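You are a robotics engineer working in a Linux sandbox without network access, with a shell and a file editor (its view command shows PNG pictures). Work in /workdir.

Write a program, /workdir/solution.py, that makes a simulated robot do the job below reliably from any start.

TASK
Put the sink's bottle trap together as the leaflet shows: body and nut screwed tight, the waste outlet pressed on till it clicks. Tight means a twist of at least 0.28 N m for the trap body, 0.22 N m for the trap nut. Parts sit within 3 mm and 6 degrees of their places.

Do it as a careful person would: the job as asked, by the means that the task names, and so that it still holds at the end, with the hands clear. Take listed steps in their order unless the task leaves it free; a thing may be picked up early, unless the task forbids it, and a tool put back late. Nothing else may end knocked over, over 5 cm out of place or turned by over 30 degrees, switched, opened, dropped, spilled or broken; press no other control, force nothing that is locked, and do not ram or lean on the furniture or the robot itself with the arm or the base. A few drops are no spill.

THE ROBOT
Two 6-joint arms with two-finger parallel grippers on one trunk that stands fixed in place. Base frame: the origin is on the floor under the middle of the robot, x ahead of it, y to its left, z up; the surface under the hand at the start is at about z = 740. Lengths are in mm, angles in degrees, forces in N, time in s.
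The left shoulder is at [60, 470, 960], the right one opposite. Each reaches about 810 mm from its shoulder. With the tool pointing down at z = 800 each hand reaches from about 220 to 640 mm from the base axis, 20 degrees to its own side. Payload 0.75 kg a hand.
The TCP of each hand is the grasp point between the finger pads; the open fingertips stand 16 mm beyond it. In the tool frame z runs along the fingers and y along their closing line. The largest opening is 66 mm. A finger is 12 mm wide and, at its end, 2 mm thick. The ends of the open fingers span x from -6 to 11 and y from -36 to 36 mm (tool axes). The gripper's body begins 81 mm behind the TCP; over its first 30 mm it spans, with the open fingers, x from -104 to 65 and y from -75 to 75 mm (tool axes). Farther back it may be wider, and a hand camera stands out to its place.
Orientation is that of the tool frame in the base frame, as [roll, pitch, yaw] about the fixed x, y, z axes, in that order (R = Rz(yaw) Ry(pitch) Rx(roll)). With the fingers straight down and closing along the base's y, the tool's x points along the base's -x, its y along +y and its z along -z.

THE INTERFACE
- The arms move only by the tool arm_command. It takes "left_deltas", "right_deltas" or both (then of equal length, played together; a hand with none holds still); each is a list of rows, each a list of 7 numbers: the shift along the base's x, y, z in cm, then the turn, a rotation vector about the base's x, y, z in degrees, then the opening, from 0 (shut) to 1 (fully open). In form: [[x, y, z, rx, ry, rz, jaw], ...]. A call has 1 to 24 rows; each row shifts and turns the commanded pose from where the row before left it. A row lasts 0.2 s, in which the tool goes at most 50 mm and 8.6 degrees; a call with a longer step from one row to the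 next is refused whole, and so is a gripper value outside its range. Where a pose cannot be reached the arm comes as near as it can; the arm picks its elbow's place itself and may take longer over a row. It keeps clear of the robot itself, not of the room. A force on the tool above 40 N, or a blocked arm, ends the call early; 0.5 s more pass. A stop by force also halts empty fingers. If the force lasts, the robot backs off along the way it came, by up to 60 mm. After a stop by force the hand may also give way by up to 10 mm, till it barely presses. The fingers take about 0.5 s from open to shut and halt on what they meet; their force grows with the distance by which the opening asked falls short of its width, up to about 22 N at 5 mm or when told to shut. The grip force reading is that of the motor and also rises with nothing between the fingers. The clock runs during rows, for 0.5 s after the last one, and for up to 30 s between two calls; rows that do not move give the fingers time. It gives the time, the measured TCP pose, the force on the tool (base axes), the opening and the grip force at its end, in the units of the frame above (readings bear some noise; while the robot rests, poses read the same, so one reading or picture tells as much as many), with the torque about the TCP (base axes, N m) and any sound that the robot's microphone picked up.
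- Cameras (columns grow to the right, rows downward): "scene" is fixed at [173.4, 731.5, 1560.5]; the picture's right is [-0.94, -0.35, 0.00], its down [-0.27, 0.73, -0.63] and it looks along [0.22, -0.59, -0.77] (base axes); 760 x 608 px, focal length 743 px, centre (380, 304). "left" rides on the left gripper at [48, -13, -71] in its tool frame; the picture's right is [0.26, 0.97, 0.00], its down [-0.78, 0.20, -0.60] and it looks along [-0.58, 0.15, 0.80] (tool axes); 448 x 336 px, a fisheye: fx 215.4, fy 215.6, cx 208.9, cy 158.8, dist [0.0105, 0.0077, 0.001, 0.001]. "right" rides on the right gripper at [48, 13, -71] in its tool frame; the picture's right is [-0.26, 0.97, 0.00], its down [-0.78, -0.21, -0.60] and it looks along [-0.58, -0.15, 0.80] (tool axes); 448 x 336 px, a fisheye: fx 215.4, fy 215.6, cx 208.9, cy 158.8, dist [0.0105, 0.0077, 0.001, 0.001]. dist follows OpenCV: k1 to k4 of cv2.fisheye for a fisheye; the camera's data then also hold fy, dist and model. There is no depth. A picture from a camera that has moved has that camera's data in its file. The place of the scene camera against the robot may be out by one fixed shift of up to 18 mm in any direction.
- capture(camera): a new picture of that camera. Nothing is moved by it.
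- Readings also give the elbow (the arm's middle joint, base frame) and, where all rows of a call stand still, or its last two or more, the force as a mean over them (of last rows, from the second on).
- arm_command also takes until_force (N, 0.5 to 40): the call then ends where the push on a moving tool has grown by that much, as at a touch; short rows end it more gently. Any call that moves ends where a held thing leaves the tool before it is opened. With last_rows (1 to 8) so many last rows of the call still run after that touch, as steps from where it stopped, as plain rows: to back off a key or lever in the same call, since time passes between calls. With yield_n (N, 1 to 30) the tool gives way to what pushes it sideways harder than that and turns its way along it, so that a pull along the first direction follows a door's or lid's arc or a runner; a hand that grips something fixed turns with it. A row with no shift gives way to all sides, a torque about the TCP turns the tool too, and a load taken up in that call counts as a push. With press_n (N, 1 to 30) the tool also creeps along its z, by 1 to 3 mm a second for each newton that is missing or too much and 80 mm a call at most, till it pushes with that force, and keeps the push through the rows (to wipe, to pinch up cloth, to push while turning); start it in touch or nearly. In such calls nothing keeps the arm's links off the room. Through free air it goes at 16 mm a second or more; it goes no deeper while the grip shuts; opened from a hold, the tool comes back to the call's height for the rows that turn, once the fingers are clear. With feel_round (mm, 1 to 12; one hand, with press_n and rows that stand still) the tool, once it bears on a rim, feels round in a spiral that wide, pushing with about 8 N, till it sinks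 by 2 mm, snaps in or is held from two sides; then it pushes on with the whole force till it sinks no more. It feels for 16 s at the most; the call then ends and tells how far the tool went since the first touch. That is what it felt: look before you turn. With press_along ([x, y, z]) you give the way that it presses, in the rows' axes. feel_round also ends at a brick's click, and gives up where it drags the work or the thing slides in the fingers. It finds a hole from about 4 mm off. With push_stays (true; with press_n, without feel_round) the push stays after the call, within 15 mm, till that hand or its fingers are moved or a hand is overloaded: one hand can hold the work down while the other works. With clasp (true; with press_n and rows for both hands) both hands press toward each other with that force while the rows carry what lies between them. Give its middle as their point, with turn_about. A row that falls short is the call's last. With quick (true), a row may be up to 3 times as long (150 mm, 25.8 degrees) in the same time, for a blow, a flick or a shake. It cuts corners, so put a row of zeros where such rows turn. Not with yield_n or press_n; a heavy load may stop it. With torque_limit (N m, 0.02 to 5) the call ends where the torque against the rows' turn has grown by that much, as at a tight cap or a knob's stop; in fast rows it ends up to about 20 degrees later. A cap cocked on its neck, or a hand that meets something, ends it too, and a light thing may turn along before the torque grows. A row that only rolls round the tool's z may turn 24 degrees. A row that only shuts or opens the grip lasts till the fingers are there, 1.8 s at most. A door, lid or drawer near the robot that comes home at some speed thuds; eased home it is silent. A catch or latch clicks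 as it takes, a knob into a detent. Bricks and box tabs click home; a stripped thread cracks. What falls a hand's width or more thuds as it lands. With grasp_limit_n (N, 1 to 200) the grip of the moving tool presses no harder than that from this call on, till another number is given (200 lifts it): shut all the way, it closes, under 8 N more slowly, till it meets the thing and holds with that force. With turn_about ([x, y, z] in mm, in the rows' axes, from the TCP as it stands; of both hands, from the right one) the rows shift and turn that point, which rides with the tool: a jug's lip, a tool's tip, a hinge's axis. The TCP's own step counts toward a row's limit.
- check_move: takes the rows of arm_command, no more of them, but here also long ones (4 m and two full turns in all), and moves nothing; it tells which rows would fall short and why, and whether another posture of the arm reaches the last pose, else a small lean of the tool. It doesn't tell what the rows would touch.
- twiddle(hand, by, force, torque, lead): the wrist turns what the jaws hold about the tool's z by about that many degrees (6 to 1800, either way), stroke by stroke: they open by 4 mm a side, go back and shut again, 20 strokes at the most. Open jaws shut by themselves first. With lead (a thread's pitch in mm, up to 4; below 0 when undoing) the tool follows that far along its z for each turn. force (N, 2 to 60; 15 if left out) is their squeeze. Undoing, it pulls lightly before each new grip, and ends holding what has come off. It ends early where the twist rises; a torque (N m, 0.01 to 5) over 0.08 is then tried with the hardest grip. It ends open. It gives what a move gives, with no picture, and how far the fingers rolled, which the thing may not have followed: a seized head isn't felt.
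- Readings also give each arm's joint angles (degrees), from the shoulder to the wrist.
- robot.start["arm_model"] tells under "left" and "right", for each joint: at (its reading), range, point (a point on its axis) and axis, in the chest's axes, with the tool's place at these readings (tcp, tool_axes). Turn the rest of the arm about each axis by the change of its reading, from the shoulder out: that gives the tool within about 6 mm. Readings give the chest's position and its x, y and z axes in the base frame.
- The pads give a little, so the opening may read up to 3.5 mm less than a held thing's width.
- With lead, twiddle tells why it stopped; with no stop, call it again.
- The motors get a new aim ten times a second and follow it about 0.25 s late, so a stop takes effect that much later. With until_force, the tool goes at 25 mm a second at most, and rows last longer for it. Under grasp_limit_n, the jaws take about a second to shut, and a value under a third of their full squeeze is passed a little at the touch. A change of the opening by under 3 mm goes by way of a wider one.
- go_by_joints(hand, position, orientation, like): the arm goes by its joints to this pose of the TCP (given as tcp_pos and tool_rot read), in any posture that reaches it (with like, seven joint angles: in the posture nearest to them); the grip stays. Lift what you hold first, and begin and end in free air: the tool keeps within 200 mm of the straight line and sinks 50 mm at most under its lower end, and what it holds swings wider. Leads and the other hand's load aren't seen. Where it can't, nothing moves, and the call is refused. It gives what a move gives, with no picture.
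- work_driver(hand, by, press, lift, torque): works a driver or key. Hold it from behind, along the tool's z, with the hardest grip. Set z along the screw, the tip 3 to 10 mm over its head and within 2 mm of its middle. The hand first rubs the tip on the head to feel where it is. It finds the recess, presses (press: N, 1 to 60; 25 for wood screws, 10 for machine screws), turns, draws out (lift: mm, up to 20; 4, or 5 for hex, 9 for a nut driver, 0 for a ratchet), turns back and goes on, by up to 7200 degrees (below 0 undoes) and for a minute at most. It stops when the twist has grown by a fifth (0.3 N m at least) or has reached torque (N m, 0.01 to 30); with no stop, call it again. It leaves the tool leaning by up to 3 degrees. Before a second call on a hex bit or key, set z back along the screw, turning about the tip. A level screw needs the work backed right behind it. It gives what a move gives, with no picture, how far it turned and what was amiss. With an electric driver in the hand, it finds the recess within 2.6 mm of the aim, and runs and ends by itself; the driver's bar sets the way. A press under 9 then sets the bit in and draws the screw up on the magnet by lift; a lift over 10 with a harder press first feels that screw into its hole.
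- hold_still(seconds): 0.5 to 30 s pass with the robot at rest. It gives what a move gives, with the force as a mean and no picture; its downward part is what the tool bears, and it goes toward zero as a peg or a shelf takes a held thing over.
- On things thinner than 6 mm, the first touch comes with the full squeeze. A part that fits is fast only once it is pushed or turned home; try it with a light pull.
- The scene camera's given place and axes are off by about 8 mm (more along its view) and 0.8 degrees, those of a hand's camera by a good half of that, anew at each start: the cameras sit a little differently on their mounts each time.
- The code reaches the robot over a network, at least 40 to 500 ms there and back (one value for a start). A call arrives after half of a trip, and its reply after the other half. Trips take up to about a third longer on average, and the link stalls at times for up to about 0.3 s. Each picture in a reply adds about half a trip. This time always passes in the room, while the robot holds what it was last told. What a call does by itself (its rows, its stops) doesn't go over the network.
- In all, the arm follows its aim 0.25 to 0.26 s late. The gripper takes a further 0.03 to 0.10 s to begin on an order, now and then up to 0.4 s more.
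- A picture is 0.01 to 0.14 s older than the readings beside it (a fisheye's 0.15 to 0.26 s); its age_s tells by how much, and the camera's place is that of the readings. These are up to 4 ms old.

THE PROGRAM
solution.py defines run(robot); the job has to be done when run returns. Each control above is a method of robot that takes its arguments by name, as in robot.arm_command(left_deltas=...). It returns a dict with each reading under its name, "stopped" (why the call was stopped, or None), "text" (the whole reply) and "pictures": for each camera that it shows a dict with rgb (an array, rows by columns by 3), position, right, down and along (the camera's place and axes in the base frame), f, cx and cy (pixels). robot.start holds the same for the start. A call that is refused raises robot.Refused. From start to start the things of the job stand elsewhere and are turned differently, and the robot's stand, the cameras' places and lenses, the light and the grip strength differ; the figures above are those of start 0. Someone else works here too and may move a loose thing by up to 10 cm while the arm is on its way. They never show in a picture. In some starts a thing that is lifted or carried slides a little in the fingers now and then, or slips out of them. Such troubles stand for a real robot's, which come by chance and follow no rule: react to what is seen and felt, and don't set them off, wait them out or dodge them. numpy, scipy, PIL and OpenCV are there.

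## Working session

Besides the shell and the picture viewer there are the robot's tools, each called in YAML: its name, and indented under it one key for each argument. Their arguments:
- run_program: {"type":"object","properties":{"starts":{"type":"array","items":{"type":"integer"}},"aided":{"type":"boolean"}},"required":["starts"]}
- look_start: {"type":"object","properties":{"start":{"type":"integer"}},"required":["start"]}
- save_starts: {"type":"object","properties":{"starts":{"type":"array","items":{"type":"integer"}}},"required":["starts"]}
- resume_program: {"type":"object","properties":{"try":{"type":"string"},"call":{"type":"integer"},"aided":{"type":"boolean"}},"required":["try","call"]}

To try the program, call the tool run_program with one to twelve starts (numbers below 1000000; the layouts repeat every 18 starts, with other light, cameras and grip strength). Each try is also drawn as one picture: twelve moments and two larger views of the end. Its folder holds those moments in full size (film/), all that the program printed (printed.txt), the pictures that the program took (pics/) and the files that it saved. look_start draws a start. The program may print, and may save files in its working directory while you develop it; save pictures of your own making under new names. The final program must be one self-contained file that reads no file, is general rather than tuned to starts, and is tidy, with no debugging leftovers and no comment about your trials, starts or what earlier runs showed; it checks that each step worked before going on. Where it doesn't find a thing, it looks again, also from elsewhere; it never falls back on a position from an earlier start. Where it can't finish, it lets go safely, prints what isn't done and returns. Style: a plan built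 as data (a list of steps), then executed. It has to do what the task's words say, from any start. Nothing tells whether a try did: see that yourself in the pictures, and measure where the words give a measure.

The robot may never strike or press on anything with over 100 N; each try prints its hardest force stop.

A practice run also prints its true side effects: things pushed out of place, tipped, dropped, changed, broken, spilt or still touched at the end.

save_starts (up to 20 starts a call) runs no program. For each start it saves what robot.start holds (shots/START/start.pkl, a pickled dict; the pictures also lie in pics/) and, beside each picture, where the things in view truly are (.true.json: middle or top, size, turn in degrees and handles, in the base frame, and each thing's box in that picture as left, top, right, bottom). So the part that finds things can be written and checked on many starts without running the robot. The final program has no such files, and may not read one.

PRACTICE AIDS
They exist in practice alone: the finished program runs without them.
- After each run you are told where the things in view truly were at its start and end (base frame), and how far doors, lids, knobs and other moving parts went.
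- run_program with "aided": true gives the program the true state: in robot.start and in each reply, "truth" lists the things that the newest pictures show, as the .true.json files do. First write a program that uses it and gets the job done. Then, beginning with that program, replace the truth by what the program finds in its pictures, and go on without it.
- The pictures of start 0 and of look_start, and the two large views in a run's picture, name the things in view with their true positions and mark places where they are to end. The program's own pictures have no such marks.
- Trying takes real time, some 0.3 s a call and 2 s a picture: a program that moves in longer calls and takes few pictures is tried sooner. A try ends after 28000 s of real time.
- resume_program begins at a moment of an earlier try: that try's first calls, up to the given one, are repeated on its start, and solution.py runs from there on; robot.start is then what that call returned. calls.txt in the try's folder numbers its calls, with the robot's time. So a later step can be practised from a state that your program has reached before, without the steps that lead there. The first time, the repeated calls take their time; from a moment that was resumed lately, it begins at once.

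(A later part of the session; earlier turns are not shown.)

```bash
cd /workdir && cat src/00_head.py src/10_geometry.py src/20_arm.py
```

```text
"""Assembles the sink's bottle trap with two arms, guided by the hand cameras.

Lengths are in mm and angles in degrees; poses are 4 x 4 matrices in the base frame.
"""
from collections import namedtuple
from itertools import product

import cv2
import numpy as np
from scipy.spatial.transform import Rotation


class Failed(Exception):
    """A step did not work out."""
# ---------------------------------------------------------------- geometry

UP = np.array([0.0, 0.0, 1.0])
norm = np.linalg.norm
inv = np.linalg.inv


def unit(v):
    return v / np.maximum(norm(v, axis=-1, keepdims=True), 1e-9)


def turn(x=0.0, y=0.0, z=0.0):
    """The pose that turns by a rotation vector."""
    pose = np.eye(4)
    pose[:3, :3] = cv2.Rodrigues(np.radians([float(x), y, z]))[0]
    return pose


def shift(x=0.0, y=0.0, z=0.0):
    pose = np.eye(4)
    pose[:3, 3] = x, y, z
    return pose


def turn_of(pose):
    return Rotation.from_matrix(pose[:3, :3]).as_rotvec(degrees=True)


def apply(pose, points):
    return np.asarray(points, float) @ pose[:3, :3].T + pose[:3, 3]


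def on_axis(pose, height):
    return pose[:3, 3] + height * pose[:3, 2]


def nudged(pose, change, pivot):
    """The pose turned by change[:3] about a point, then shifted by change[3:]."""
    move = turn(*change[:3])
    move[:3, 3] = pivot - move[:3, :3] @ pivot + change[3:]
    return move @ pose


def swing(a, b):
    """The smallest rotation vector that takes direction a to direction b."""
    axis = np.cross(a, b)
    return unit(axis) * np.degrees(np.arctan2(norm(axis), a @ b))


def bearing(v):
    return np.degrees(np.arctan2(v[1], v[0]))


def wrap(angle):
    return (angle + 180.0) % 360.0 - 180.0


def tool_pose(point, heading, tilt=0.0):
    """Fingers down, their closing line level and across the heading, tips tilted toward it."""
    return shift(*point) @ turn(z=heading) @ turn(y=180.0 - tilt)


def best_of(options):
    """The choice with the highest score among (score, choice) pairs."""
    return max(options, key=lambda option: option[0])[1]


def solve(residuals, x, spread, scale, rounds=2):
    """Robust least squares for x, which is expected within spread of zero.

    residuals(x) gives errors and their weights. Returns x and its information matrix.
    """
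    for _ in range(rounds):
        r, weight = residuals(x)
        slopes = np.stack([(residuals(x + 0.01 * e)[0] - r) / 0.01 for e in np.eye(len(x))], 1)
        weight = weight / (1 + (r / scale) ** 2)
        info = slopes.T @ (slopes * weight[:, None]) + np.diag(spread ** -2.0)
        x = x - np.linalg.solve(info, slopes.T @ (r * weight) + x / spread ** 2)
    return x, info
# ---------------------------------------------------------------- the arms

UPPER_ARM = np.array([59.55, 0.0, 300.0])
FOREARM, HAND, WRIST_REACH = 300.0, 199.75, 596.0
JOINT_LOW = np.array([-170, -95, 24, -80, -100, -170])
JOINT_HIGH = np.array([170, 66, 170, 80, 122, 170])
JOINT_PLAY = np.array([0.22, 0.78, 0.42, 0.14, 0.2, 0.32])
JOINT_SAG = np.array([0.0, -0.7, -0.35, 0.0, -0.1, 0.0])
LEAST_WRIST_BEND = 3.8
MAX_OPENING = 66.0
TIPS, ON_AXIS = np.array([2.5, 0.0, 16.0]), np.array([0.6, 0.0, 16.0])


def past_straight_wrist(last, aim):
    """The joint aims that lead from the last to the next without a halt where the wrist is straight."""
    def bent(q, pitch):
        return np.r_[q[:4], pitch, q[5]]

    least = np.copysign(LEAST_WRIST_BEND, aim[4])
    leap = [bent(last, -least), bent(last, least)] if last[4] * least < 0 else []
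    return leap + [bent(aim, least) if abs(aim[4]) < LEAST_WRIST_BEND else aim]


class Arm:
    """One arm, steered in joint space so that the play of each joint can be taken up."""

    def __init__(self, rig, side):
        self.rig, self.side = rig, side
        start = rig.robot.start
        model = start["arm_model"][side]
        self.shoulder = np.add(model["point"][1], start["chest position"])
        self.sense = np.sign(model["axis"][0][2])
        self.offset = np.zeros(6)
        self.sag = JOINT_SAG.copy()
        self.opening = MAX_OPENING
        self.mount = None
        self.load = self.grip = self.origin = None
        self.read(start)
        self.aim = self.joints + self.sag

    def read(self, reply):
        side = self.side
        self.reading = shift(*reply[side + "_tcp_pos"])
        self.reading[:3, :3] = Rotation.from_euler("xyz", reply[side + "_tool_rot"], degrees=True).as_matrix()
        angles = np.delete(reply[side + "_joint angles"], 2)
        self.joints = angles + 0.7 * np.clip(self.inverse(self.reading) - angles, -0.15, 0.15)
        self.width = reply[side + "_gripper_width"]
        self.force = np.array(reply.get(side + "_mean force", reply[side + "_force"]))
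        self.moment = np.array(reply[side + "_moment"])

    def links(self, q):
        """The frames of the upper arm, the forearm and the tool."""
        s = self.sense
        upper = shift(*self.shoulder) @ turn(z=s * q[0]) @ turn(y=q[1])
        fore = upper @ shift(*UPPER_ARM) @ turn(y=q[2]) @ turn(z=s * q[3])
        return upper, fore, fore @ shift(z=FOREARM) @ turn(y=q[4]) @ turn(z=s * q[5]) @ shift(z=HAND)

    def forward(self, q):
        return self.links(q)[2]

    def inverse(self, pose):
        wrist = on_axis(pose, -HAND) - self.shoulder
        d, a, b = norm(wrist), norm(UPPER_ARM), FOREARM
        lean = np.degrees(np.arccos(wrist[2] / d) - np.arccos(np.clip((d * d + a * a - b * b) / (2 * d * a), -1, 1)))
        bend = np.degrees(np.arccos(np.clip((d * d - a * a - b * b) / (2 * a * b), -1, 1)))
        crook = np.degrees(np.arctan2(UPPER_ARM[0], UPPER_ARM[2]))
        rest = (turn(z=bearing(wrist)) @ turn(y=lean + bend)).T @ pose
        roll = wrap(2 * bearing(rest[:, 2])) / 2
        rest = turn(z=-roll) @ rest
        pitch, spin = bearing((rest[2, 2], rest[0, 2])), bearing((rest[1, 1], rest[1, 0]))
        s = self.sense
        return np.array([s * bearing(wrist), lean - crook, bend + crook, s * roll, pitch, s * spin])

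    def jacobian(self, q, point):
        """Turn (rows 0-2) and shift (rows 3-5) of a point on the tool for a degree of each joint."""
        upper, fore, tool = self.links(q)
        s, wrist = self.sense, on_axis(fore, FOREARM)
        axes = np.array([s * UP, upper[:3, 1], upper[:3, 1], s * fore[:3, 2], fore[:3, 1], s * tool[:3, 2]])
        through = np.array([self.shoulder, self.shoulder, fore[:3, 3], wrist, wrist, wrist])
        return np.vstack([axes.T, np.radians(np.cross(axes, point - through)).T])

    @property
    def pose(self):
        """Where the tool is, with the calibrated joint offsets."""
        return self.forward(self.joints + self.offset)

    def joints_for(self, pose):
        return self.inverse(pose) - self.offset

    def slack(self, pose):
        """How many degrees the joints keep from their ends at this pose."""
        q = self.joints_for(pose)
        return min((q - JOINT_LOW).min(), (JOINT_HIGH - q).min())

    def heading_to(self, point):
        return bearing(point[:2] - self.shoulder[:2])

    def reach_to(self, points):
        return norm(points[..., :2] - self.shoulder[:2], axis=-1)

    def within_reach(self, pose):
        """The pose, drawn toward the shoulder as far as the arm's length demands."""
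        wrist = on_axis(pose, -HAND) - self.shoulder
        excess = norm(wrist[:2]) - np.sqrt(WRIST_REACH ** 2 - wrist[2] ** 2)
        return shift(*-unit(wrist[:2]) * max(excess, 0)) @ pose

    def swung_up(self, pose, point, gap):
        """The pose from which the shoulder alone lowers a point of the tool by this gap."""
        q = self.inverse(pose)
        q[1] += gap / self.jacobian(q, apply(pose, point))[5, 1]
        return self.forward(q)

    def play(self, q):
        return JOINT_PLAY * [1, np.clip(self.reach_to(self.forward(q)[:3, 3]) / 490, 0.5, 1.2), 1, 1, 1, 1]

    def rows(self, aims):
        poses = [self.forward(q) for q in (self.aim, *aims)]
        return [[*((b[:3, 3] - a[:3, 3]) / 10).tolist(), *turn_of(b @ inv(a)).tolist(),
                 float(self.opening / MAX_OPENING)] for a, b in zip(poses, poses[1:])]

    def allows(self, poses):
        """Whether the robot would let the tool go through these poses."""
        corners = [self.aim] + [self.joints_for(pose) + self.sag for pose in poses]
        aims = [q for a, b in zip(corners, corners[1:]) for q in np.linspace(a, b, 24 // len(poses) + 1)[1:]]
        try:
            return "every row is in reach" in self.rig.robot.check_move(**{self.side + "_deltas": self.rows(aims)})["text"]
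        except self.rig.robot.Refused:
            return False

    def send(self, aims):
        """Commands these joint aims, one row each."""
        rows = self.rows(aims)
        #D q0, a0 = self.joints, self.aim
        for first in range(0, len(rows), 24):
            reply = self.rig.command(self, rows[first:first + 24])
            self.aim = np.array(aims[:first + 24][-1])
            if reply["stopped"] or "out of reach" in reply["text"]:
                self.aim = self.joints + (0 if reply["stopped"] else self.sag)
                raise Failed(f"the {self.side} arm stopped short: {reply['stopped'] or 'out of reach'}")
        #D moves(self, q0, aims, a0)

    def follow(self, path, learn=True):
        """Leads the joints along a path; each aim runs ahead of its joint by that joint's play."""
        start = before = self.joints
        lead, aims = self.aim - before, [self.aim]
        way = np.zeros(6)
        for q in path:
            moving = np.abs(q - before) > 0.12
            way = np.where(moving, np.sign(q - before), way)
            before = np.where(moving, q, before)
            lead = np.where(moving, self.sag + way * self.play(q), lead)
            for aim in past_straight_wrist(aims[-1], q + lead):
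                a, b = self.forward(aims[-1]), self.forward(aim)
                count = int(max(norm(b[:3, 3] - a[:3, 3]) / 45, norm(turn_of(b @ inv(a))) / 8)) + 1
                aims.extend(np.linspace(aims[-1], aim, count + 1)[1:])
        self.send(aims[1:] + aims[-1:])
        if learn:
            seen = self.aim - self.joints - way * self.play(self.joints)
            self.sag += 0.4 * (seen - self.sag) * (np.abs(self.joints - start) > 1.0)

    def line(self, goal, step=30.0, learn=True):
        """Moves the tool straight to a pose, by about step mm a row."""
        now = self.pose
        change = np.r_[turn_of(goal @ inv(now)), goal[:3, 3] - now[:3, 3]]
        count = int(max(norm(change[3:]) / step, norm(change[:3]) / 6.5)) + 1
        self.follow([self.joints_for(nudged(now, change * (k + 1) / count, now[:3, 3])) for k in range(count)], learn)

    def settle(self, goal, point=TIPS, within=0.8, gap=None):
        """Creeps to a pose till a point of the tool is within so many mm of its place.

        With a gap, the shoulder rests and the aim is a pose about that much higher, from which it can sink there.
        """
        for _ in range(8):
            at = apply(self.pose, point)
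            slopes = self.jacobian(self.joints + self.offset, at)
            miss = np.r_[turn_of(goal @ inv(self.pose)), apply(goal, point) - at]
            if gap:
                arc = np.r_[slopes[:5, 1] / slopes[5, 1], 0]
                slopes, miss = slopes - np.outer(arc, slopes[5]), miss - arc * miss[5]
                slopes[:, 1], miss[5] = 0, np.clip(miss[5] + gap, -2, 4)
            weight = 1 / np.array([1.6, 1.6, 5, within, within, 3 if gap else within])
            miss *= weight
            if max(norm(miss[:3]), norm(miss[3:5]), abs(miss[5])) <= 1:
                break
            change = self.fewest_joints(weight[:, None] * slopes, miss)
            way, play = np.sign(change), self.play(self.joints)
            lead = np.clip(way * (self.aim - self.joints - self.sag), play - 0.12, play + 0.7)
            aim = np.where(way != 0, self.joints + self.sag + way * lead + 0.8 * change, self.aim)
            self.send(np.linspace(self.aim, aim, 4)[1:])
        #D say('    settle', _, miss / weight)

    @staticmethod
    def fewest_joints(slopes, miss):
        """A joint change that removes the miss and leaves alone the joints that hardly help."""
        options = []
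        for choice in range(1, 64):
            used = (choice >> np.arange(6)) & 1
            part = slopes * used
            change = np.linalg.solve(part.T @ part + 0.1 * np.eye(6), part.T @ miss) * used
            options.append((-norm(part @ change - miss) ** 2 - 0.1 * norm(change) ** 2 - 0.12 * used.sum(), change))
        return best_of(options)

    def sink(self, depth):
        """Lowers the tool by the shoulder alone, which leaves the other joints where they are."""
        slope = self.jacobian(self.joints, self.pose[:3, 3])[5, 1]
        first, last = self.aim.copy(), self.aim.copy()
        first[1] = max(first[1], self.joints[1] + self.sag[1] + self.play(self.joints)[1] - 0.1)
        last[1] = first[1] - max(depth, 0) / slope
        self.send([(self.aim + first) / 2, *np.linspace(first, last, int(max(depth, 0) / 1.5) + 2)])

    def press(self, force):
        """Bears down from the shoulder with this force; the other joints keep their angles."""
        held, height = self.joints, self.pose[2, 3]
        for _ in range(10):
            missing = force - self.force[2]
            #D say('    press', self.force, apply(self.pose, TIPS), 'lag', self.aim - self.joints)
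            if missing < 1.5 or self.pose[2, 3] < height - 7:
                break
            aim = self.aim + 0.7 * (held - self.joints) * (0, 0, 1, 0, 1, 0)
            aim[1] += min(0.1 * missing, 0.6)
            self.send([(self.aim + aim) / 2, aim, aim, aim])

    def ease(self):
        """Stops pushing and twisting."""
        aim = self.joints + self.sag
        self.send([(self.aim + aim) / 2, aim, aim])

    def roll(self, by):
        """Turns the wrist alone; a positive angle is clockwise from above."""
        aim = self.aim + self.sense * by * np.eye(6)[5]
        self.send([*np.linspace(self.aim, aim, int(abs(by) / 20) + 2)[1:], aim, aim])

    def set_jaws(self, opening):
        self.opening = min(opening, MAX_OPENING)
        self.send([self.aim] * 2)
```

```bash
cd /workdir && cat src/30_shapes.py src/31_profiles.py src/32_parts.py src/40_vision.py
```

```text
# ---------------------------------------------------------------- shapes of the parts

AIR, WHITE, BLACK, RED, STEEL = range(5)


def colour_steps():
    """The step in (red, green, blue, least of them) that shows going from one stuff to another."""
    grey, white = (1 / 3, 1 / 3, 1 / 3, 0), (0, 0, 0, 1)
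    steps = np.zeros((5, 5, 4))
    for a, b, step in [(AIR, WHITE, white), (BLACK, WHITE, white), (RED, WHITE, white), (BLACK, AIR, grey),
                       (BLACK, STEEL, grey), (RED, AIR, (-0.25, 1, 0, 0)), (BLACK, RED, (1, 0, 0, 0))]:
        steps[a, b], steps[b, a] = step, np.negative(step)
    return steps


COLOUR_STEPS = colour_steps()


class Solid:
    """A solid of revolution.

    Each corner of its profile is (radius, height, stuff of the next side, how plainly the edge shows).
    """

    def __init__(self, profile, place=np.eye(4)):
        self.profile = np.array(profile, float)
        self.place = place
        self.corners = self.profile[:, :2]
        self.sides = np.roll(self.corners, -1, 0) - self.corners
        self.stuff = self.profile[:, 2].astype(int)
        self.radius, self.height = self.corners.max(0)
        self.middle = (self.height + self.corners[:, 1].min()) / 2
        self.bound = np.hypot(self.radius, self.height - self.middle)
        wall = np.vstack([np.linspace(corner, corner + side, int(side[1] / 12) + 2)
                          for corner, side in zip(self.corners, self.sides) if side[1] > 0])
        self.skin = np.array([(r * np.cos(a), r * np.sin(a), z) for r, z in wall for a in np.arange(0, 6.2, np.pi / 6)])

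    def hit(self, eye, rays):
        """Distance to the surface and the stuff there along each ray, in the solid's frame."""
        rise = np.where(np.abs(self.sides[:, 1]) < 1e-3, 1e-3, self.sides[:, 1])
        flare = self.sides[:, 0] / rise
        r0, r1 = self.corners[:, 0] + flare * (eye[2] - self.corners[:, 1]), flare * rays[:, 2:]
        a = (rays[:, :2] ** 2).sum(1)[:, None] - r1 ** 2
        b = (rays[:, :2] @ eye[:2])[:, None] - r0 * r1
        c = eye[:2] @ eye[:2] - r0 ** 2
        with np.errstate(invalid="ignore", divide="ignore"):
            root = np.sqrt(b * b - a * c)
            depth = np.stack([(-b - root) / a, (-b + root) / a])
            share = (eye[2] + depth * rays[:, 2:] - self.corners[:, 1]) / rise
            depth = np.where((share >= 0) & (share <= 1) & (depth > 0), depth, np.inf).min(0)
        return depth.min(1), self.stuff[depth.argmin(1)]

    def lines(self, eye, gap):
        """Points, tangents and weights along the rims and the contours seen from the eye."""
        marks = []
        away = max(np.hypot(eye[0], eye[1]), 1e-6)
        for (r, z, _, weight), (dr, dz) in zip(self.profile, self.sides):
            if weight > 0:
                a = np.linspace(0, 2 * np.pi, int(np.clip(2 * np.pi * r / gap, 12, 120)), endpoint=False)
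                c, s, one = np.cos(a), np.sin(a), np.ones_like(a)
                marks.append(np.stack([r * c, r * s, z * one, -s, c, 0 * one, weight * one], 1))
            graze = (r + dr / dz * (eye[2] - z)) / away if dz > 2 else 1.0
            if abs(graze) < 1:
                count = int(max(1, dz / gap * away / np.hypot(away, eye[2] - z)))
                u, one = (np.arange(count) + 0.5) / count, np.ones(count)
                for a in np.arctan2(eye[1], eye[0]) + np.arccos(graze) * np.array([1, -1]):
                    c, s = np.cos(a) * one, np.sin(a) * one
                    marks.append(np.stack([(r + u * dr) * c, (r + u * dr) * s, z + u * dz,
                                           dr * c, dr * s, dz * one, one], 1))
        marks = np.vstack(marks)
        return marks[:, :3], unit(marks[:, 3:6]), marks[:, 6]


def first_hit(placed, rays):
    """Depth and stuff along camera rays among (solid, pose in the camera's frame) pairs."""
    depth, stuff = np.full(len(rays), np.inf), np.zeros(len(rays), int)
    for solid, pose in placed:
        centre = on_axis(pose, solid.middle)
        near = np.flatnonzero(centre @ centre - (rays @ centre) ** 2 < solid.bound ** 2 + 1)
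        if len(near):
            d, s = solid.hit(-pose[:3, 3] @ pose[:3, :3], rays[near] @ pose[:3, :3])
            closer = d < depth[near]
            depth[near[closer]], stuff[near[closer]] = d[closer], s[closer]
    return depth, stuff
FAINT = 0.01
SHAPES = {
    "cup": [Solid([(0, 0, WHITE, 0), (28.8, 0, WHITE, FAINT), (28.8, 50.3, WHITE, 0.5), (24.3, 50.3, WHITE, 0.5),
                   (24.3, 65.8, WHITE, 0.5), (21.8, 65.8, WHITE, 1.5), (21.8, 4, WHITE, 0), (0, 4, WHITE, 0)])],
    "seal": [Solid([(25.6, 0.6, BLACK, FAINT), (29.2, 0.6, BLACK, FAINT), (29.2, 3, BLACK, FAINT),
                    (25.6, 3, BLACK, FAINT)])],
    "body": [Solid([(25.6, 0, WHITE, FAINT), (29.2, 0, WHITE, FAINT), (29.2, 21, WHITE, 0.5), (27.3, 21, WHITE, FAINT),
                    (27.3, 60, WHITE, 0.3), (19.9, 68.5, WHITE, 0.3), (19.9, 83.8, WHITE, 0.5),
                    (16.4, 83.8, WHITE, 1.5), (16.4, 20, WHITE, 0), (25.6, 20, WHITE, 0)]),
             Solid([(13.7, 20, WHITE, 0), (16.5, 20, WHITE, 0), (16.5, 58, WHITE, 1), (13.7, 58, WHITE, 1)],
                   shift(z=41) @ turn(y=90))],
    "pipe": [Solid([(13.6, 0, WHITE, 0), (15.8, 0, WHITE, FAINT), (15.8, 88.7, BLACK, 1), (15.8, 95.7, WHITE, 1),
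                    (15.8, 99.5, WHITE, 0.5), (13.6, 99.5, WHITE, 1.5)])],
    "washer": [Solid([(16.4, 0.6, RED, FAINT), (19.8, 0.6, RED, FAINT), (19.8, 7.9, RED, 0.5), (16.4, 7.9, RED, 0.5)])],
    "nut": [Solid([(20.8, 0, WHITE, FAINT), (24.3, 0, WHITE, FAINT), (24.3, 23.4, WHITE, 0.5), (16.6, 23.4, WHITE, 2),
                   (16.6, 21.5, WHITE, FAINT), (20.8, 21.5, WHITE, 0)])],
    "outlet": [Solid([(17, 0, WHITE, FAINT), (19.9, 0, WHITE, FAINT), (19.9, 17.8, STEEL, FAINT),
                      (26.5, 24.2, STEEL, FAINT), (26.5, 39.5, STEEL, FAINT), (29.5, 39.5, STEEL, FAINT),
                      (29.5, 41.5, STEEL, 0.5), (24.9, 42.7, STEEL, 1.5), (23.1, 24.3, STEEL, 0.5),
                      (18.9, 19.1, STEEL, 0.7), (11.8, 18.7, STEEL, 0.7), (11.8, 16.8, STEEL, FAINT),
                      (17, 16.8, WHITE, 0)])],
    "sieve": [Solid([(0, 0, STEEL, 0), (18.1, 0, STEEL, FAINT), (21.5, 6.1, STEEL, FAINT), (21.8, 16, STEEL, 0.5),
                     (19.8, 16.3, STEEL, 0.5), (19.8, 7, STEEL, 0), (17.1, 3.2, STEEL, 0.3), (2.4, 3.2, STEEL, 0),
                     (2.4, 25.4, STEEL, 0), (6.3, 25.4, STEEL, 0.5), (6.3, 36.5, STEEL, 1), (0, 36.5, STEEL, 0)])],
}
# grip: height of the fingertips on the part; width: its width there;
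# ahead: how far beyond the stack it is held for the camera to see past it;
# ring: inner and outer radius, height and stuff of the ring by which it is spotted.
Part = namedtuple("Part", "grip width ahead ring")
PARTS = {
    "cup": Part(38, 57, 0, (21.8, 24.3, 65.8, WHITE)),
    "seal": Part(-1.5, 57.5, -20, (25.6, 29.2, 2, BLACK)),
    "body": Part(72, 38.7, 42, (16.4, 19.9, 83.8, WHITE)),
    "pipe": Part(72, 30.8, 20, (13.6, 15.8, 99.5, WHITE)),
    "washer": Part(2, 38.3, 10, (16.4, 19.8, 5, RED)),
    "nut": Part(9, 47.5, 22, (16.6, 24.3, 23.4, WHITE)),
    "outlet": Part(35, 59, 25, (24.9, 29.5, 42, STEEL)),
    "sieve": Part(28, 12.6, 12, (19.8, 21.8, 16, STEEL)),
}
# ---------------------------------------------------------------- pictures

# Straight edges of a finger: two ends (y from the pad), the way out of the finger, sample count.
FINGER_EDGES = [
    ((-1.24, 0.03, 15.19), (-23.43, 6.12, -46.85), (-1, 0, 0), 30),
    ((-1.10, -0.03, 15.50), (5.73, 0.04, 15.89), (0, -1, 0.3), 8),
    ((8.50, 1.95, 16.38), (14.31, 14.09, -12.23), (1, 0, 0), 24),
    ((5.87, 2.79, -16.94), (9.98, 6.45, -42.21), (-1, 0, 0), 12),
    ((10.42, 6.47, -43.59), (19.18, 7.41, -52.94), (0, 0, -1), 8),
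    ((-0.92, 7.21, -56.17), (15.72, 7.78, -56.00), (0, 0, 1), 8),
    ((-18.25, 7.62, -59.65), (-18.25, 7.62, -65.49), (-1, 0, 0), 4),
]
# Corners of the convex pieces of a finger.
FINGER_PIECES = [
    [(-1.2, 0, 15.6), (7.5, 0, 16), (8.5, 2, 16.4), (-1.2, 2, 15.6),
     (-26.5, 7, -56), (-20, 25, -56), (21, 26, -44), (19, 6.5, -44)],
    [(x, y, z) for x, z in ((19, -42), (26.5, -49), (27, -57), (19, -62)) for y in (7, 25)],
    [(x, y, z) for x in (-18.3, 21) for y in (7.6, 25) for z in (-50, -68)],
]
WOOD, BLUE = 0.11, -0.07
Edges = namedtuple("Edges", "points pixels normals steps weights")


def on_finger(points, width, sign):
    return (np.asarray(points, float) + (0, width / 2, 0)) * (1, sign, 1)


def sample(image, pixels, mode=cv2.INTER_LINEAR):
    pixels = pixels.astype(np.float32)
    return cv2.remap(image, pixels[..., 0], pixels[..., 1], mode, borderMode=cv2.BORDER_CONSTANT)


class View:
    """A hand camera's picture with the camera's pose."""

    def __init__(self, picture):
        self.focal = np.array([picture["f"], picture["fy"]])
        self.centre = np.array([picture["cx"], picture["cy"]])
        self.lens = np.r_[np.asarray(picture["dist"])[::-1], 1.0]
        axes = np.array([picture["right"], picture["down"], picture["along"]]).T
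        self.pose = shift(*picture["position"]) @ turn(*turn_of(axes))
        self.arm, self.joints, self.warmth, self.around = None, None, None, []
        smooth = cv2.GaussianBlur(picture["rgb"].astype(np.float32), (0, 0), 0.6)
        self.image = np.dstack([smooth, smooth.min(2)])
        rows, columns = smooth.shape[:2]
        v, u = np.mgrid[:rows, :columns]
        inside = (u > 1) & (v > 1) & (u < columns - 2) & (v < rows - 2)
        self.clear = (inside & (np.hypot(u - self.centre[0], v - self.centre[1]) < 1.12 * self.focal[0])).astype(np.uint8)

    def project(self, points):
        """Pixels of points given in the camera's frame."""
        off = np.maximum(np.hypot(points[..., 0], points[..., 1]), 1e-9)
        angle = np.arctan2(off, points[..., 2])
        return self.centre + self.focal * points[..., :2] * (angle * np.polyval(self.lens, angle ** 2) / off)[..., None]

    def pixels(self, points):
        return self.project(apply(inv(self.pose), points))

    def shows(self, pixels):
        return sample(self.clear, pixels, cv2.INTER_NEAREST) > 0

    def hide(self, corners, margin=2):
        """Marks what a convex body covers as unusable."""
        share = np.linspace(0, 1, 7)[:, None, None, None]
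        points = apply(inv(self.pose), (corners[:, None] * share + corners[None] * (1 - share)).reshape(-1, 3))
        points = points[unit(points)[:, 2] > 0.2]
        if len(points) > 2:
            hull = cv2.convexHull(np.round(self.project(points)).astype(np.int32))
            cv2.fillConvexPoly(self.clear, hull, 0)
            cv2.polylines(self.clear, [hull], True, 0, 2 * margin)

    def judge_colours(self, grey):
        """Sets warmth, red against blue, with the pixels marked in grey taken as neutral."""
        rgb = self.image[..., :3] + 1
        rgb = rgb / np.median(rgb[grey] / rgb[grey].mean(1, keepdims=True), 0)
        self.warmth = (rgb[..., 0] - rgb[..., 2]) / (rgb.sum(2) + 30)

    def normals(self, points, tangents, outward):
        """Pixels of edge points (camera's frame) and the picture's directions across the edge."""
        pixels = self.project(points)
        along = unit(self.project(points + 0.1 * tangents) - pixels)
        across = np.stack([-along[:, 1], along[:, 0]], 1)
        return pixels, across * np.sign((across * (self.project(points + 0.1 * outward) - pixels)).sum(1))[:, None]

    def edges(self, thing, others=(), gap=2.5):
        """The edges of a thing that this view should show, about gap pixels apart."""
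        to_camera = inv(self.pose)
        own = thing.placed(to_camera)
        lines = []
        for solid, pose in own:
            spacing = gap * norm(on_axis(pose, solid.middle)) / self.focal[0]
            points, tangents, weights = solid.lines(inv(pose)[:3, 3], spacing)
            lines.append(np.c_[apply(pose, points), tangents @ pose[:3, :3].T, weights])
        lines = np.vstack(lines)
        lines = lines[self.shows(self.project(lines[None, :, :3]))[0]]
        points, tangents, weights = lines[:, :3], lines[:, 3:6], lines[:, 6]
        side, distance = unit(np.cross(points, tangents)), norm(points, axis=1)
        beside = [points + side * s for s in (-0.03, 0.03, -0.005 * distance[:, None], 0.005 * distance[:, None])]
        scene = own + [pair for other in (*others, *self.around) if other is not thing
                       for pair in other.placed(to_camera)]
        depth, stuff = (a.reshape(4, -1) for a in first_hit(scene, unit(np.vstack(beside))))
        weights = np.where(stuff[0] != stuff[1], 1.0, 0.5 * weights)
        keep = ((depth[:2].max(0) > distance - 0.7) & (stuff[:2] == stuff[2:]).all(0) & stuff[:2].any(0)
                & (weights > FAINT))
        pixels, normals = self.normals(points[keep], tangents[keep], side[keep])
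        steps = COLOUR_STEPS[stuff[0], stuff[1]]
        against_room = unit(points) @ self.pose[2, :3] > -0.65
        steps[against_room & (stuff[:2].max(0) == WHITE)] = 0
        return Edges(apply(inv(thing.pose) @ self.pose, points[keep]), pixels, normals, steps[keep], weights[keep])

    def contrast(self, pixels, normals, steps, span, mode=cv2.INTER_LINEAR):
        """The colour step across edges: signed where its kind is known, else its size."""
        step = sample(self.image, pixels + span * normals, mode) - sample(self.image, pixels - span * normals, mode)
        size = np.sqrt((step[..., :3] ** 2).mean(-1))
        return np.where(steps.any(-1), (step * steps).sum(-1), 0.8 * size) * self.shows(pixels)

    def match(self, edges, reach):
        """For each edge point, how far along its normal the picture's edge lies, and how sure that is."""
        offsets = np.arange(-2.2 * reach - 0.8, 2.2 * reach + 0.81, 0.4)
        normals = edges.normals[:, None]
        spots = edges.pixels[:, None] + normals * offsets[:, None]
        step = np.maximum(self.contrast(spots, normals, edges.steps[:, None], 0.8, cv2.INTER_CUBIC), 0)
        inner, usable = step[:, 1:-1], self.shows(spots)
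        peak = (inner >= step[:, :-2]) & (inner > step[:, 2:]) & usable[:, :-2] & usable[:, 2:]
        sure = peak * inner / (inner + 12)
        best = (sure * np.exp(-0.5 * (offsets[1:-1] / reach) ** 2)).argmax(1)
        row = np.arange(len(best))
        a, b, c = step[row, best], step[row, best + 1], step[row, best + 2]
        between = np.clip(0.5 * (a - c) / np.minimum(a - 2 * b + c, -1e-6), -0.5, 0.5)
        return offsets[best + 1] + 0.4 * between, sure[row, best]


def grid(*spans):
    """All points of a box; each span is (half size, spacing)."""
    axes = [np.arange(-(half // step), half // step + 1) * float(step) for half, step in spans]
    return np.stack(np.meshgrid(*axes, indexing="ij"), -1).reshape(-1, len(spans))


def find_mount(view, tool, width):
    """The camera's pose in the tool frame, from the outline of the open fingers; and how well it fits."""
    lines = np.vstack([np.c_[on_finger(np.linspace(a, b, count), width, sign),
                             np.tile(np.r_[np.subtract(b, a), out] * (1, sign, 1, 1, sign, 1), (count, 1))]
                       for sign in (1, -1) for a, b, out, count in FINGER_EDGES])
    points, tangents, outward = lines[:, :3], unit(lines[:, 3:6]), lines[:, 6:]
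    given = inv(tool) @ view.pose

    def mount(x):
        return nudged(given, x, given[:3, 3])

    def edges(x):
        axes = mount(x)[:3, :3]
        pixels, normals = view.normals(apply(inv(mount(x)), points), tangents @ axes, outward @ axes)
        return Edges(points, pixels, normals, np.tile(COLOUR_STEPS[BLACK, AIR], (len(points), 1)), None)

    first = edges(np.zeros(6))
    shifts = grid((14, 1), (14, 1), (14, 2))
    spots = view.project(apply(inv(given), points[None, ::2] - shifts[:, None]))
    score = np.clip(view.contrast(spots, first.normals[::2], first.steps[::2], 3.0), -15, 40).sum(1)
    x = np.r_[0, 0, 0, shifts[score.argmax()]]
    for reach in (3, 2, 1.5, 1):
        now = edges(x)
        offset, sure = view.match(now, reach)
        seen = now.pixels + now.normals * offset[:, None]
        x, _ = solve(lambda x: (((view.project(apply(inv(mount(x)), points)) - seen) * now.normals).sum(1),
                                4 * sure ** 2), x, np.repeat([0.4, 5.0], 3), 0.3 * reach)
    return mount(x), np.mean((np.abs(offset) < 0.8) & (sure > 0.3))


class Thing:
    """A part, or several that sit together, as one rigid shape with a pose."""

    def __init__(self, solids, pose):
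        self.solids = solids
        self.pose = pose

    def placed(self, frame):
        return [(solid, frame @ self.pose @ place) for solid, place in self.solids]

    def skin(self):
        return np.vstack([apply(pose, solid.skin) for solid, pose in self.placed(np.eye(4))])


def solids_of(name, place=np.eye(4)):
    return [(solid, place @ solid.place) for solid in SHAPES[name]]


def search(view, thing, shifts, others=(), span=1.5):
    """How well the thing's edges meet the picture's for each of these shifts (0 to 1)."""
    edges = view.edges(thing, others, 3.0)
    if len(edges.points) < 12:
        return np.zeros(len(shifts))
    points, _, normals, steps, weights = (a[::len(a) // 120 + 1] for a in edges)
    spots = view.pixels(apply(thing.pose, points)[None] + shifts[:, None])
    step = view.contrast(spots, normals, steps, span)
    return np.maximum(step / (np.abs(step) + 20), -0.2) @ weights / weights.sum()


def agreement(view, thing, others=()):
    """The share of the thing's expected edges that the picture bears out, and their number."""
    edges = view.edges(thing, others)
    if len(edges.points) < 12:
        return 0.0, 0.0
    offset, sure = view.match(edges, 2.0)
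    found = np.exp(-0.5 * offset ** 2) * np.clip(sure / 0.45, 0, 1) ** 2
    return np.average(found, weights=edges.weights), edges.weights.sum()


def fit(views, things, free, others=(), reaches=(3, 2, 1.4, 1)):
    """Adjusts poses till the things' edges lie on those in the pictures.

    free lists (thing or view, frame, spread): the turn and shift, in that frame, that each may be off by.
    Returns the covariance of these changes.
    """
    first = [inv(frame) @ item.pose for item, frame, _ in free]
    spread = np.concatenate([s for _, _, s in free]).astype(float)
    x, info = np.zeros(len(spread)), np.diag(spread ** -2.0)

    def place(x):
        for (item, frame, _), pose, change in zip(free, first, x.reshape(-1, 6)):
            item.pose = frame @ shift(*change[3:]) @ turn(*change[:3]) @ pose

    def residuals(x):
        place(x)
        return np.concatenate([((view.project(apply(inv(view.pose) @ thing.pose, edges.points)) - seen)
                                * edges.normals).sum(1) for view, thing, edges, seen in matches]), weights

    for reach in reaches:
        matches, weights = [], np.zeros(0)
        for view in views:
            for thing in things:
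                edges = view.edges(thing, [*things, *others])
                if len(edges.points):
                    offset, sure = view.match(edges, reach)
                    matches.append((view, thing, edges, edges.pixels + edges.normals * offset[:, None]))
                    weights = np.r_[weights, edges.weights * sure ** 2]
        if matches:
            x, info = solve(residuals, x, spread, 0.5 * reach)
            place(x)
    return inv(info)
```

```bash
cd /workdir && cat src/45_spotting.py src/50_rig.py src/55_bench.py
```

```text
# ---------------------------------------------------------------- finding the parts

TABLE = 740.0
TRAY_FLOOR, TRAY_RIM, STICKS = 4.0, 13.0, 12.0
CELL = 2.5
FLOOR = np.dstack(np.meshgrid(np.arange(150, 800, CELL), np.arange(-550, 650, CELL), TABLE, indexing="ij"))


def usual_lift(name):
    return STICKS if name == "seal" else TRAY_FLOOR / 2


def from_above(view, image, height):
    """A picture laid onto the plane at this height over the table; NaN where it shows nothing."""
    pixels = view.pixels(FLOOR + height * UP)
    return np.where(view.shows(pixels), sample(image.astype(np.float32), pixels), np.float32("nan"))


def ring_scores(view, name):
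    """For each cell of the floor, how much the picture looks as if the part's ring stood there (0 to 1)."""
    inner, outer, height, stuff = PARTS[name].ring
    if stuff == STEEL:
        tests = [(-300 * np.abs(view.warmth), inner, outer + 4, np.positive),
                 (view.image[..., 1], outer - 1.5, outer + 1.5, np.abs)]
    else:
        image = view.image @ COLOUR_STEPS[AIR, stuff]
        tests = [(image, (inner + outer) / 2, beside, np.positive) for beside in (inner - 2, outer + 2)]
    steps = []
    for image, *radii, sense in tests:
        plan = from_above(view, image, usual_lift(name) + height)
        for angle in np.radians(np.arange(0, 360, 22.5)):
            on, off = (cv2.warpAffine(plan, np.c_[np.eye(2), np.array([np.cos(angle), np.sin(angle)]) * r / CELL],
                                      plan.shape[::-1], borderValue=np.nan) for r in radii)
            steps.append(np.fmax(sense(on - off) / (np.abs(on - off) + 20), -0.1))
    return np.maximum(np.mean(steps, 0), 0)


def amid_table(view):
    """The cells of the floor round which this picture shows a fair share of table or tray."""
    warmth = from_above(view, view.warmth, 0)
    ground, shown = (cv2.blur(np.float32(m), (41, 41)) for m in ((warmth > WOOD) | (warmth < BLUE), np.isfinite(warmth)))
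    return ground > 0.3 * shown + 0.02


def best_cells(score, count):
    peaks = np.flatnonzero((score == cv2.dilate(score, np.ones((15, 15)))) & (score > 0))
    return FLOOR.reshape(-1, 3)[peaks[np.argsort(-score.flat[peaks])[:count]]]


def sighting(view, name, foot):
    """How well the picture bears out the part standing near a place, and where its ring's middle then is."""
    thing, height = Thing(solids_of(name)[:1], shift(*foot + usual_lift(name) * UP)), PARTS[name].ring[2]
    shifts = grid((4.5, 1.5), (4.5, 1.5), (0, 1))
    thing.pose = shift(*shifts[search(view, thing, shifts).argmax()]) @ thing.pose
    fit([view], [thing], [(thing, thing.pose @ shift(z=height), [2, 2, 1, 6, 6, 4])], reaches=(2.5, 1.5))
    share, count = agreement(view, thing)
    return share * min(1.0, count / 20), on_axis(thing.pose, height)


def plain_sightings(views):
    """(view, name, the ring's middle in the camera's frame) for parts that single pictures show plainly."""
    seen = []
    for name in ("cup", "seal", "body", "pipe", "washer", "nut"):
        found = [(view, *sighting(view, name, foot)) for view in views
                 for foot in best_cells(ring_scores(view, name) * amid_table(view), 2)]
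        found = [(view, share, point) for view, share, point in found if share > 0.62]
        groups = [[f for f in found if norm(f[2] - point) < 40] for _, _, point in found]
        best = max(groups, key=lambda group: sum(share - 0.55 for _, share, _ in group), default=[])
        seen += [(view, name, apply(inv(view.pose), point)) for view, _, point in best]
    return seen


def candidates(views, name, allowed):
    """(how sure, foot) of the places where all these pictures together may show the part standing."""
    found = []
    for foot in best_cells(allowed * sum(ring_scores(view, name) ** 2 for view in views), 5):
        ring = foot + (usual_lift(name) + PARTS[name].ring[2]) * UP + grid((15, 15), (15, 15), (0, 1))[None]
        near = sorted((v for v in views if v.shows(v.pixels(ring)).mean() > 0.7),
                      key=lambda v: norm(v.pose[:3, 3] - foot))[:5]
        seen = sorted((sighting(view, name, foot) for view in near), key=lambda s: -s[0])[:max(2, len(near) - 1)]
        if seen:
            shares, points = zip(*seen)
            found.append(((sum(shares) + 0.15) / (len(seen) + 0.4), np.r_[np.median(points, 0)[:2], TABLE]))
    return found


def calibrate(arms, views, seen):
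    """Finds the joint offsets with which all pictures agree on where the parts stand.

    seen lists (view, name, the ring's middle in the camera's frame).
    """
    names = sorted({name for _, name, _ in seen})
    first = np.array([[*np.median([apply(v.pose, p)[:2] for v, n, p in seen if n == name], 0),
                       TABLE + usual_lift(name) + PARTS[name].ring[2]] for name in names])

    def residuals(x):
        for arm, offset in zip(arms, x[:12].reshape(2, 6)):
            arm.offset = offset
        drift = []
        for view in views:
            tool = view.arm.forward(view.joints + view.arm.offset)
            view.pose = tool @ view.arm.mount
            drift.append((tool - view.arm.forward(view.joints))[:3, 3] / 12)
        places = dict(zip(names, first + x[12:].reshape(-1, 3)))
        errors = [(apply(inv(view.pose), places[name]) - point, point) for view, name, point in seen]
        errors = np.concatenate([(e - 0.85 * (e @ unit(p)) * unit(p)) * 200 / norm(p) for e, p in errors] + drift)
        return errors, np.ones(len(errors))

    spread = np.r_[np.tile([1.5, 1.5, 2, 4, 3, 4], 2), np.tile([50, 50, 2], len(names))]
    x = np.zeros(len(spread))
    for scale in (20, 8, 4, 2):
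        x, _ = solve(residuals, x, spread, scale)
    residuals(x)
# ---------------------------------------------------------------- the robot

# Boxes round the gripper in the tool frame: rail, fisheye camera, its stalk, camera housing, its bracket, wrist.
HAND_BOXES = [((-18, -75, -111), (20, 75, -70)), ((40, -26, -95), (68, 26, -63)), ((20, -20, -111), (50, 20, -81)),
              ((-110, -23, -145), (-55, 23, -92)), ((-55, -20, -140), (-18, 20, -105)),
              ((-32, -35, -230), (32, 35, -111))]
FINGER_BOXES = [((-6, 0, 2), (11, 8, 16)), ((-12, 1, -14), (15, 15, 2)), ((-19, 3, -34), (19, 22, -14)),
                ((-27, 5, -70), (27, 26, -34))]


def corners_of(box, count=2):
    return np.array(np.meshgrid(*np.linspace(*box, count).T)).reshape(3, -1).T


HAND_POINTS = np.vstack([corners_of(box, 3) for box in HAND_BOXES])


def clearance(tool, opening, obstacles, load=None):
    """The gap that the hand, with a load (points in the tool frame), leaves to these points and to the table."""
    boxes = [on_finger(box, opening, sign) for box in FINGER_BOXES for sign in (1, -1)] + HAND_BOXES
    if load is not None:
        boxes.append((load.min(0), load.max(0)))
    low, high = np.sort(boxes, 1).transpose(1, 0, 2)
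    near = apply(inv(tool), obstacles[norm(obstacles - on_axis(tool, -70), axis=1) < 210])[:, None]
    gaps = norm(np.maximum(0, np.maximum(low - near, near - high)), axis=2)
    return min(gaps.min(initial=60), apply(tool, HAND_POINTS)[:, 2].min() - TABLE - TRAY_FLOOR)


class Rig:
    """The robot with its two arms and their cameras."""

    def __init__(self, robot):
        self.robot = robot
        self.arms = [Arm(self, "left"), Arm(self, "right")]
        self.clicked = False
        for arm in self.arms:
            arm.mount, _ = find_mount(View(robot.start["pictures"][arm.side]), arm.reading, arm.width)

    def other(self, arm):
        return self.arms[arm is self.arms[0]]

    def command(self, arm, rows):
        try:
            reply = self.robot.arm_command(**{arm.side + "_deltas": rows})
        except self.robot.Refused as refusal:
            raise Failed(f"the {arm.side} arm refused a move: {refusal}")
        for each in self.arms:
            each.read(reply)
        self.clicked |= any(sound in str(reply.get("heard")) for sound in ("click", "snap"))
        return reply

    def look(self, arm):
        view = View(self.robot.capture(camera=arm.side)["pictures"][arm.side])
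        view.arm, view.joints, view.pose = arm, arm.joints, arm.pose @ arm.mount
        whole = view.clear.copy()
        for hand in self.arms:
            for piece in FINGER_PIECES:
                for sign in (1, -1):
                    view.hide(apply(hand.pose, on_finger(piece, hand.width, sign)), 2 if hand is arm else 5)
        view.judge_colours(whole > view.clear)
        for box in HAND_BOXES:
            view.hide(apply(self.other(arm).pose, corners_of(box)), 5)
        #D keep(self, view)
        return view
# ---------------------------------------------------------------- what stands on the table

TRAYS = ((250, 190), (250, 170))
LEAFLET_HEIGHT, LEAFLET_SLOPE = 270.0, 2.8
ROBOT_FRONT = np.array([(150.0, y, z) for y in range(-560, 561, 20) for z in (815, 835)])
SEARCH_ORDER = ("seal", "nut", "cup", "pipe", "body", "washer", "outlet", "sieve")


def disc(size):
    return cv2.getStructuringElement(cv2.MORPH_ELLIPSE, (int(size / CELL) | 1,) * 2)


def cell_of(point):
    return tuple(np.clip(np.round((point[:2] - FLOOR[0, 0, :2]) / CELL).astype(int), 0, np.subtract(FLOOR.shape[:2], 1)))


def ground_shares(views):
    """For each cell of the floor, the shares of the pictures that show it as wood and as tray."""
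    warmth = np.array([from_above(view, view.warmth, TRAY_RIM / 2) for view in views])
    shown = np.maximum(np.isfinite(warmth).sum(0), 1)
    return (warmth > WOOD).sum(0) / shown, (warmth < BLUE).sum(0) / shown


def find_tray(blue):
    """The corners (column, row) of the tray-sized rectangle that is most blue inside and least so outside."""
    found = []
    for size, angle in product(TRAYS, range(0, 180, 2)):
        pattern = np.zeros((151, 151), np.float32)
        for border, value in ((24, -1), (0, 1), (-24, 0.1)):
            box = cv2.boxPoints(((75, 75), tuple(np.add(size, border) / CELL), angle))
            cv2.fillConvexPoly(pattern, np.int32(np.round(box)), value)
        _, score, _, middle = cv2.minMaxLoc(cv2.filter2D(np.float32(blue), -1, pattern, borderType=cv2.BORDER_CONSTANT))
        found.append((score / pattern.clip(0).sum(), (middle, tuple(np.divide(size, CELL)), angle)))
    return cv2.boxPoints(max(found)[1])


def find_spout(views, thing, others=()):
    """Turns the thing about its axis till its spout is where the pictures show it."""
    spout = Thing([pair for pair in thing.solids if pair[0] is SHAPES["body"][1]], thing.pose)
    rest = Thing([pair for pair in thing.solids if pair[0] is not SHAPES["body"][1]], thing.pose)

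    def score(pose):
        spout.pose = pose
        seen = [agreement(view, spout, [rest, *others]) for view in views]
        return sum((share - 0.25) * np.sqrt(count) for share, count in seen)

    thing.pose = max((thing.pose @ turn(z=angle) for angle in range(0, 360, 4)), key=score)


class Stack(Thing):
    """The cup with the parts that are on it so far."""

    def __init__(self, pose):
        super().__init__([], pose)
        self.seats, self.fastened, self.astray = {}, {"cup"}, False
        self.seat("cup", 0.0)

    def seat(self, name, height):
        """Enters a part at this height; None takes it out."""
        self.seats = {part: z for part, z in {**self.seats, name: height}.items() if z is not None}
        self.solids = [pair for part, z in self.seats.items() for pair in solids_of(part, shift(z=z))]

    def part(self, name):
        return Thing(solids_of(name), self.pose @ shift(z=self.seats[name]))

    @property
    def top(self):
        return max(z + SHAPES[part][0].height for part, z in self.seats.items())


class Bench:
    """The table with its trays, the leaflet, the loose parts and the stack."""

    def __init__(self, views):
        self.parts, self.lost, self.stack = {}, {}, None
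        wood, blue = ground_shares(views)
        self.tray = np.zeros(wood.shape, np.uint8)
        self.tray_headings, rims = [], []
        for _ in TRAYS:
            box = find_tray((blue - wood) * (self.tray == 0))
            cv2.fillConvexPoly(self.tray, np.int32(np.round(box)), len(self.tray_headings) + 1)
            corners = np.c_[box[:, ::-1] * CELL, np.full(4, TRAY_RIM)] + FLOOR[0, 0]
            sides = np.roll(corners, -1, 0) - corners
            self.tray_headings.append(bearing(min(sides, key=norm)))
            rims += [np.linspace(corner, corner + side, 30) for corner, side in zip(corners, sides)]
        bare = cv2.morphologyEx(np.uint8((wood > 0.25) | (self.tray > 0)), cv2.MORPH_OPEN, disc(15))
        self.table = cv2.morphologyEx(np.pad(bare, 50), cv2.MORPH_CLOSE, np.ones((41, 41)))[50:-50, 50:-50]
        behind = (self.table == 0) & (FLOOR[..., 0] > 450)
        height = cv2.dilate(np.cumsum(behind, 0) * CELL * LEAFLET_SLOPE, np.ones((1, 15)))[::2, ::8]
        leaflet = (FLOOR[::2, ::8] + height[..., None] * UP)[(height > 0) & (height < LEAFLET_HEIGHT)]
        self.fixtures = np.vstack([ROBOT_FRONT, leaflet, *rims])

    def floor_at(self, point):
        return np.r_[point[:2], TABLE + TRAY_FLOOR * (self.tray[cell_of(point)] > 0)]

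    def level_spots(self, radius):
        """Points of the table and of the trays' floors that are level this far round."""
        level = (cv2.erode(np.uint8(self.tray > 0), disc(2 * radius + 12))
                 | cv2.erode(self.table & (self.tray == 0), disc(2 * radius)))
        return np.array([self.floor_at(point) for point in FLOOR[::4, ::4][level[::4, ::4] > 0]])

    def things(self, but=None):
        return [thing for thing in (*self.parts.values(), self.stack) if thing not in (None, but)]

    def obstacles(self, but=None):
        return np.vstack([self.fixtures] + [thing.skin() for thing in self.things(but)])

    def skyline(self, but=None):
        """The height that clears the loose parts wherever someone may have put them."""
        return max([TABLE + TRAY_RIM] + [thing.skin()[:, 2].max() for thing in self.parts.values() if thing is not but])

    def lose(self, name, near):
        """Notes that a part's place is no longer known."""
        self.parts.pop(name, None)
        self.lost[name] = self.floor_at(near)

    def find(self, views, names, least):
        """Enters the parts that the pictures show at least so surely; gives the likeliest places of the others."""
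        if not views:
            return {name: [] for name in names}
        bare, doubtful = sum(ground_shares(views)), {}
        for name in (name for name in SEARCH_ORDER if name in names):
            allowed = self.table * (1.0 if name in ("seal", "washer") else 1.15 - cv2.blur(bare, (13, 13)))
            for thing in self.things():
                allowed = allowed * (norm(FLOOR[..., :2] - thing.pose[:2, 3], axis=2) > 35)
            found = sorted(candidates(views, name, allowed), key=lambda candidate: -candidate[0])
            sure, foot = found[0] if found else (0, None)
            #D say('  find', name, '%.2f' % sure, foot, err(name, foot))
            if sure >= least:
                thing = Thing(solids_of(name), shift(*foot + STICKS * UP if name == "seal" else self.floor_at(foot)))
                if name == "body":
                    find_spout(sorted(views, key=lambda view: norm(on_axis(view.pose, 200) - foot))[:6], thing)
                    #D say('  spout', err(name, thing.pose))
                self.parts[name] = thing
                self.lost.pop(name, None)
            else:
                doubtful[name] = [foot for _, foot in found]
        return doubtful
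```

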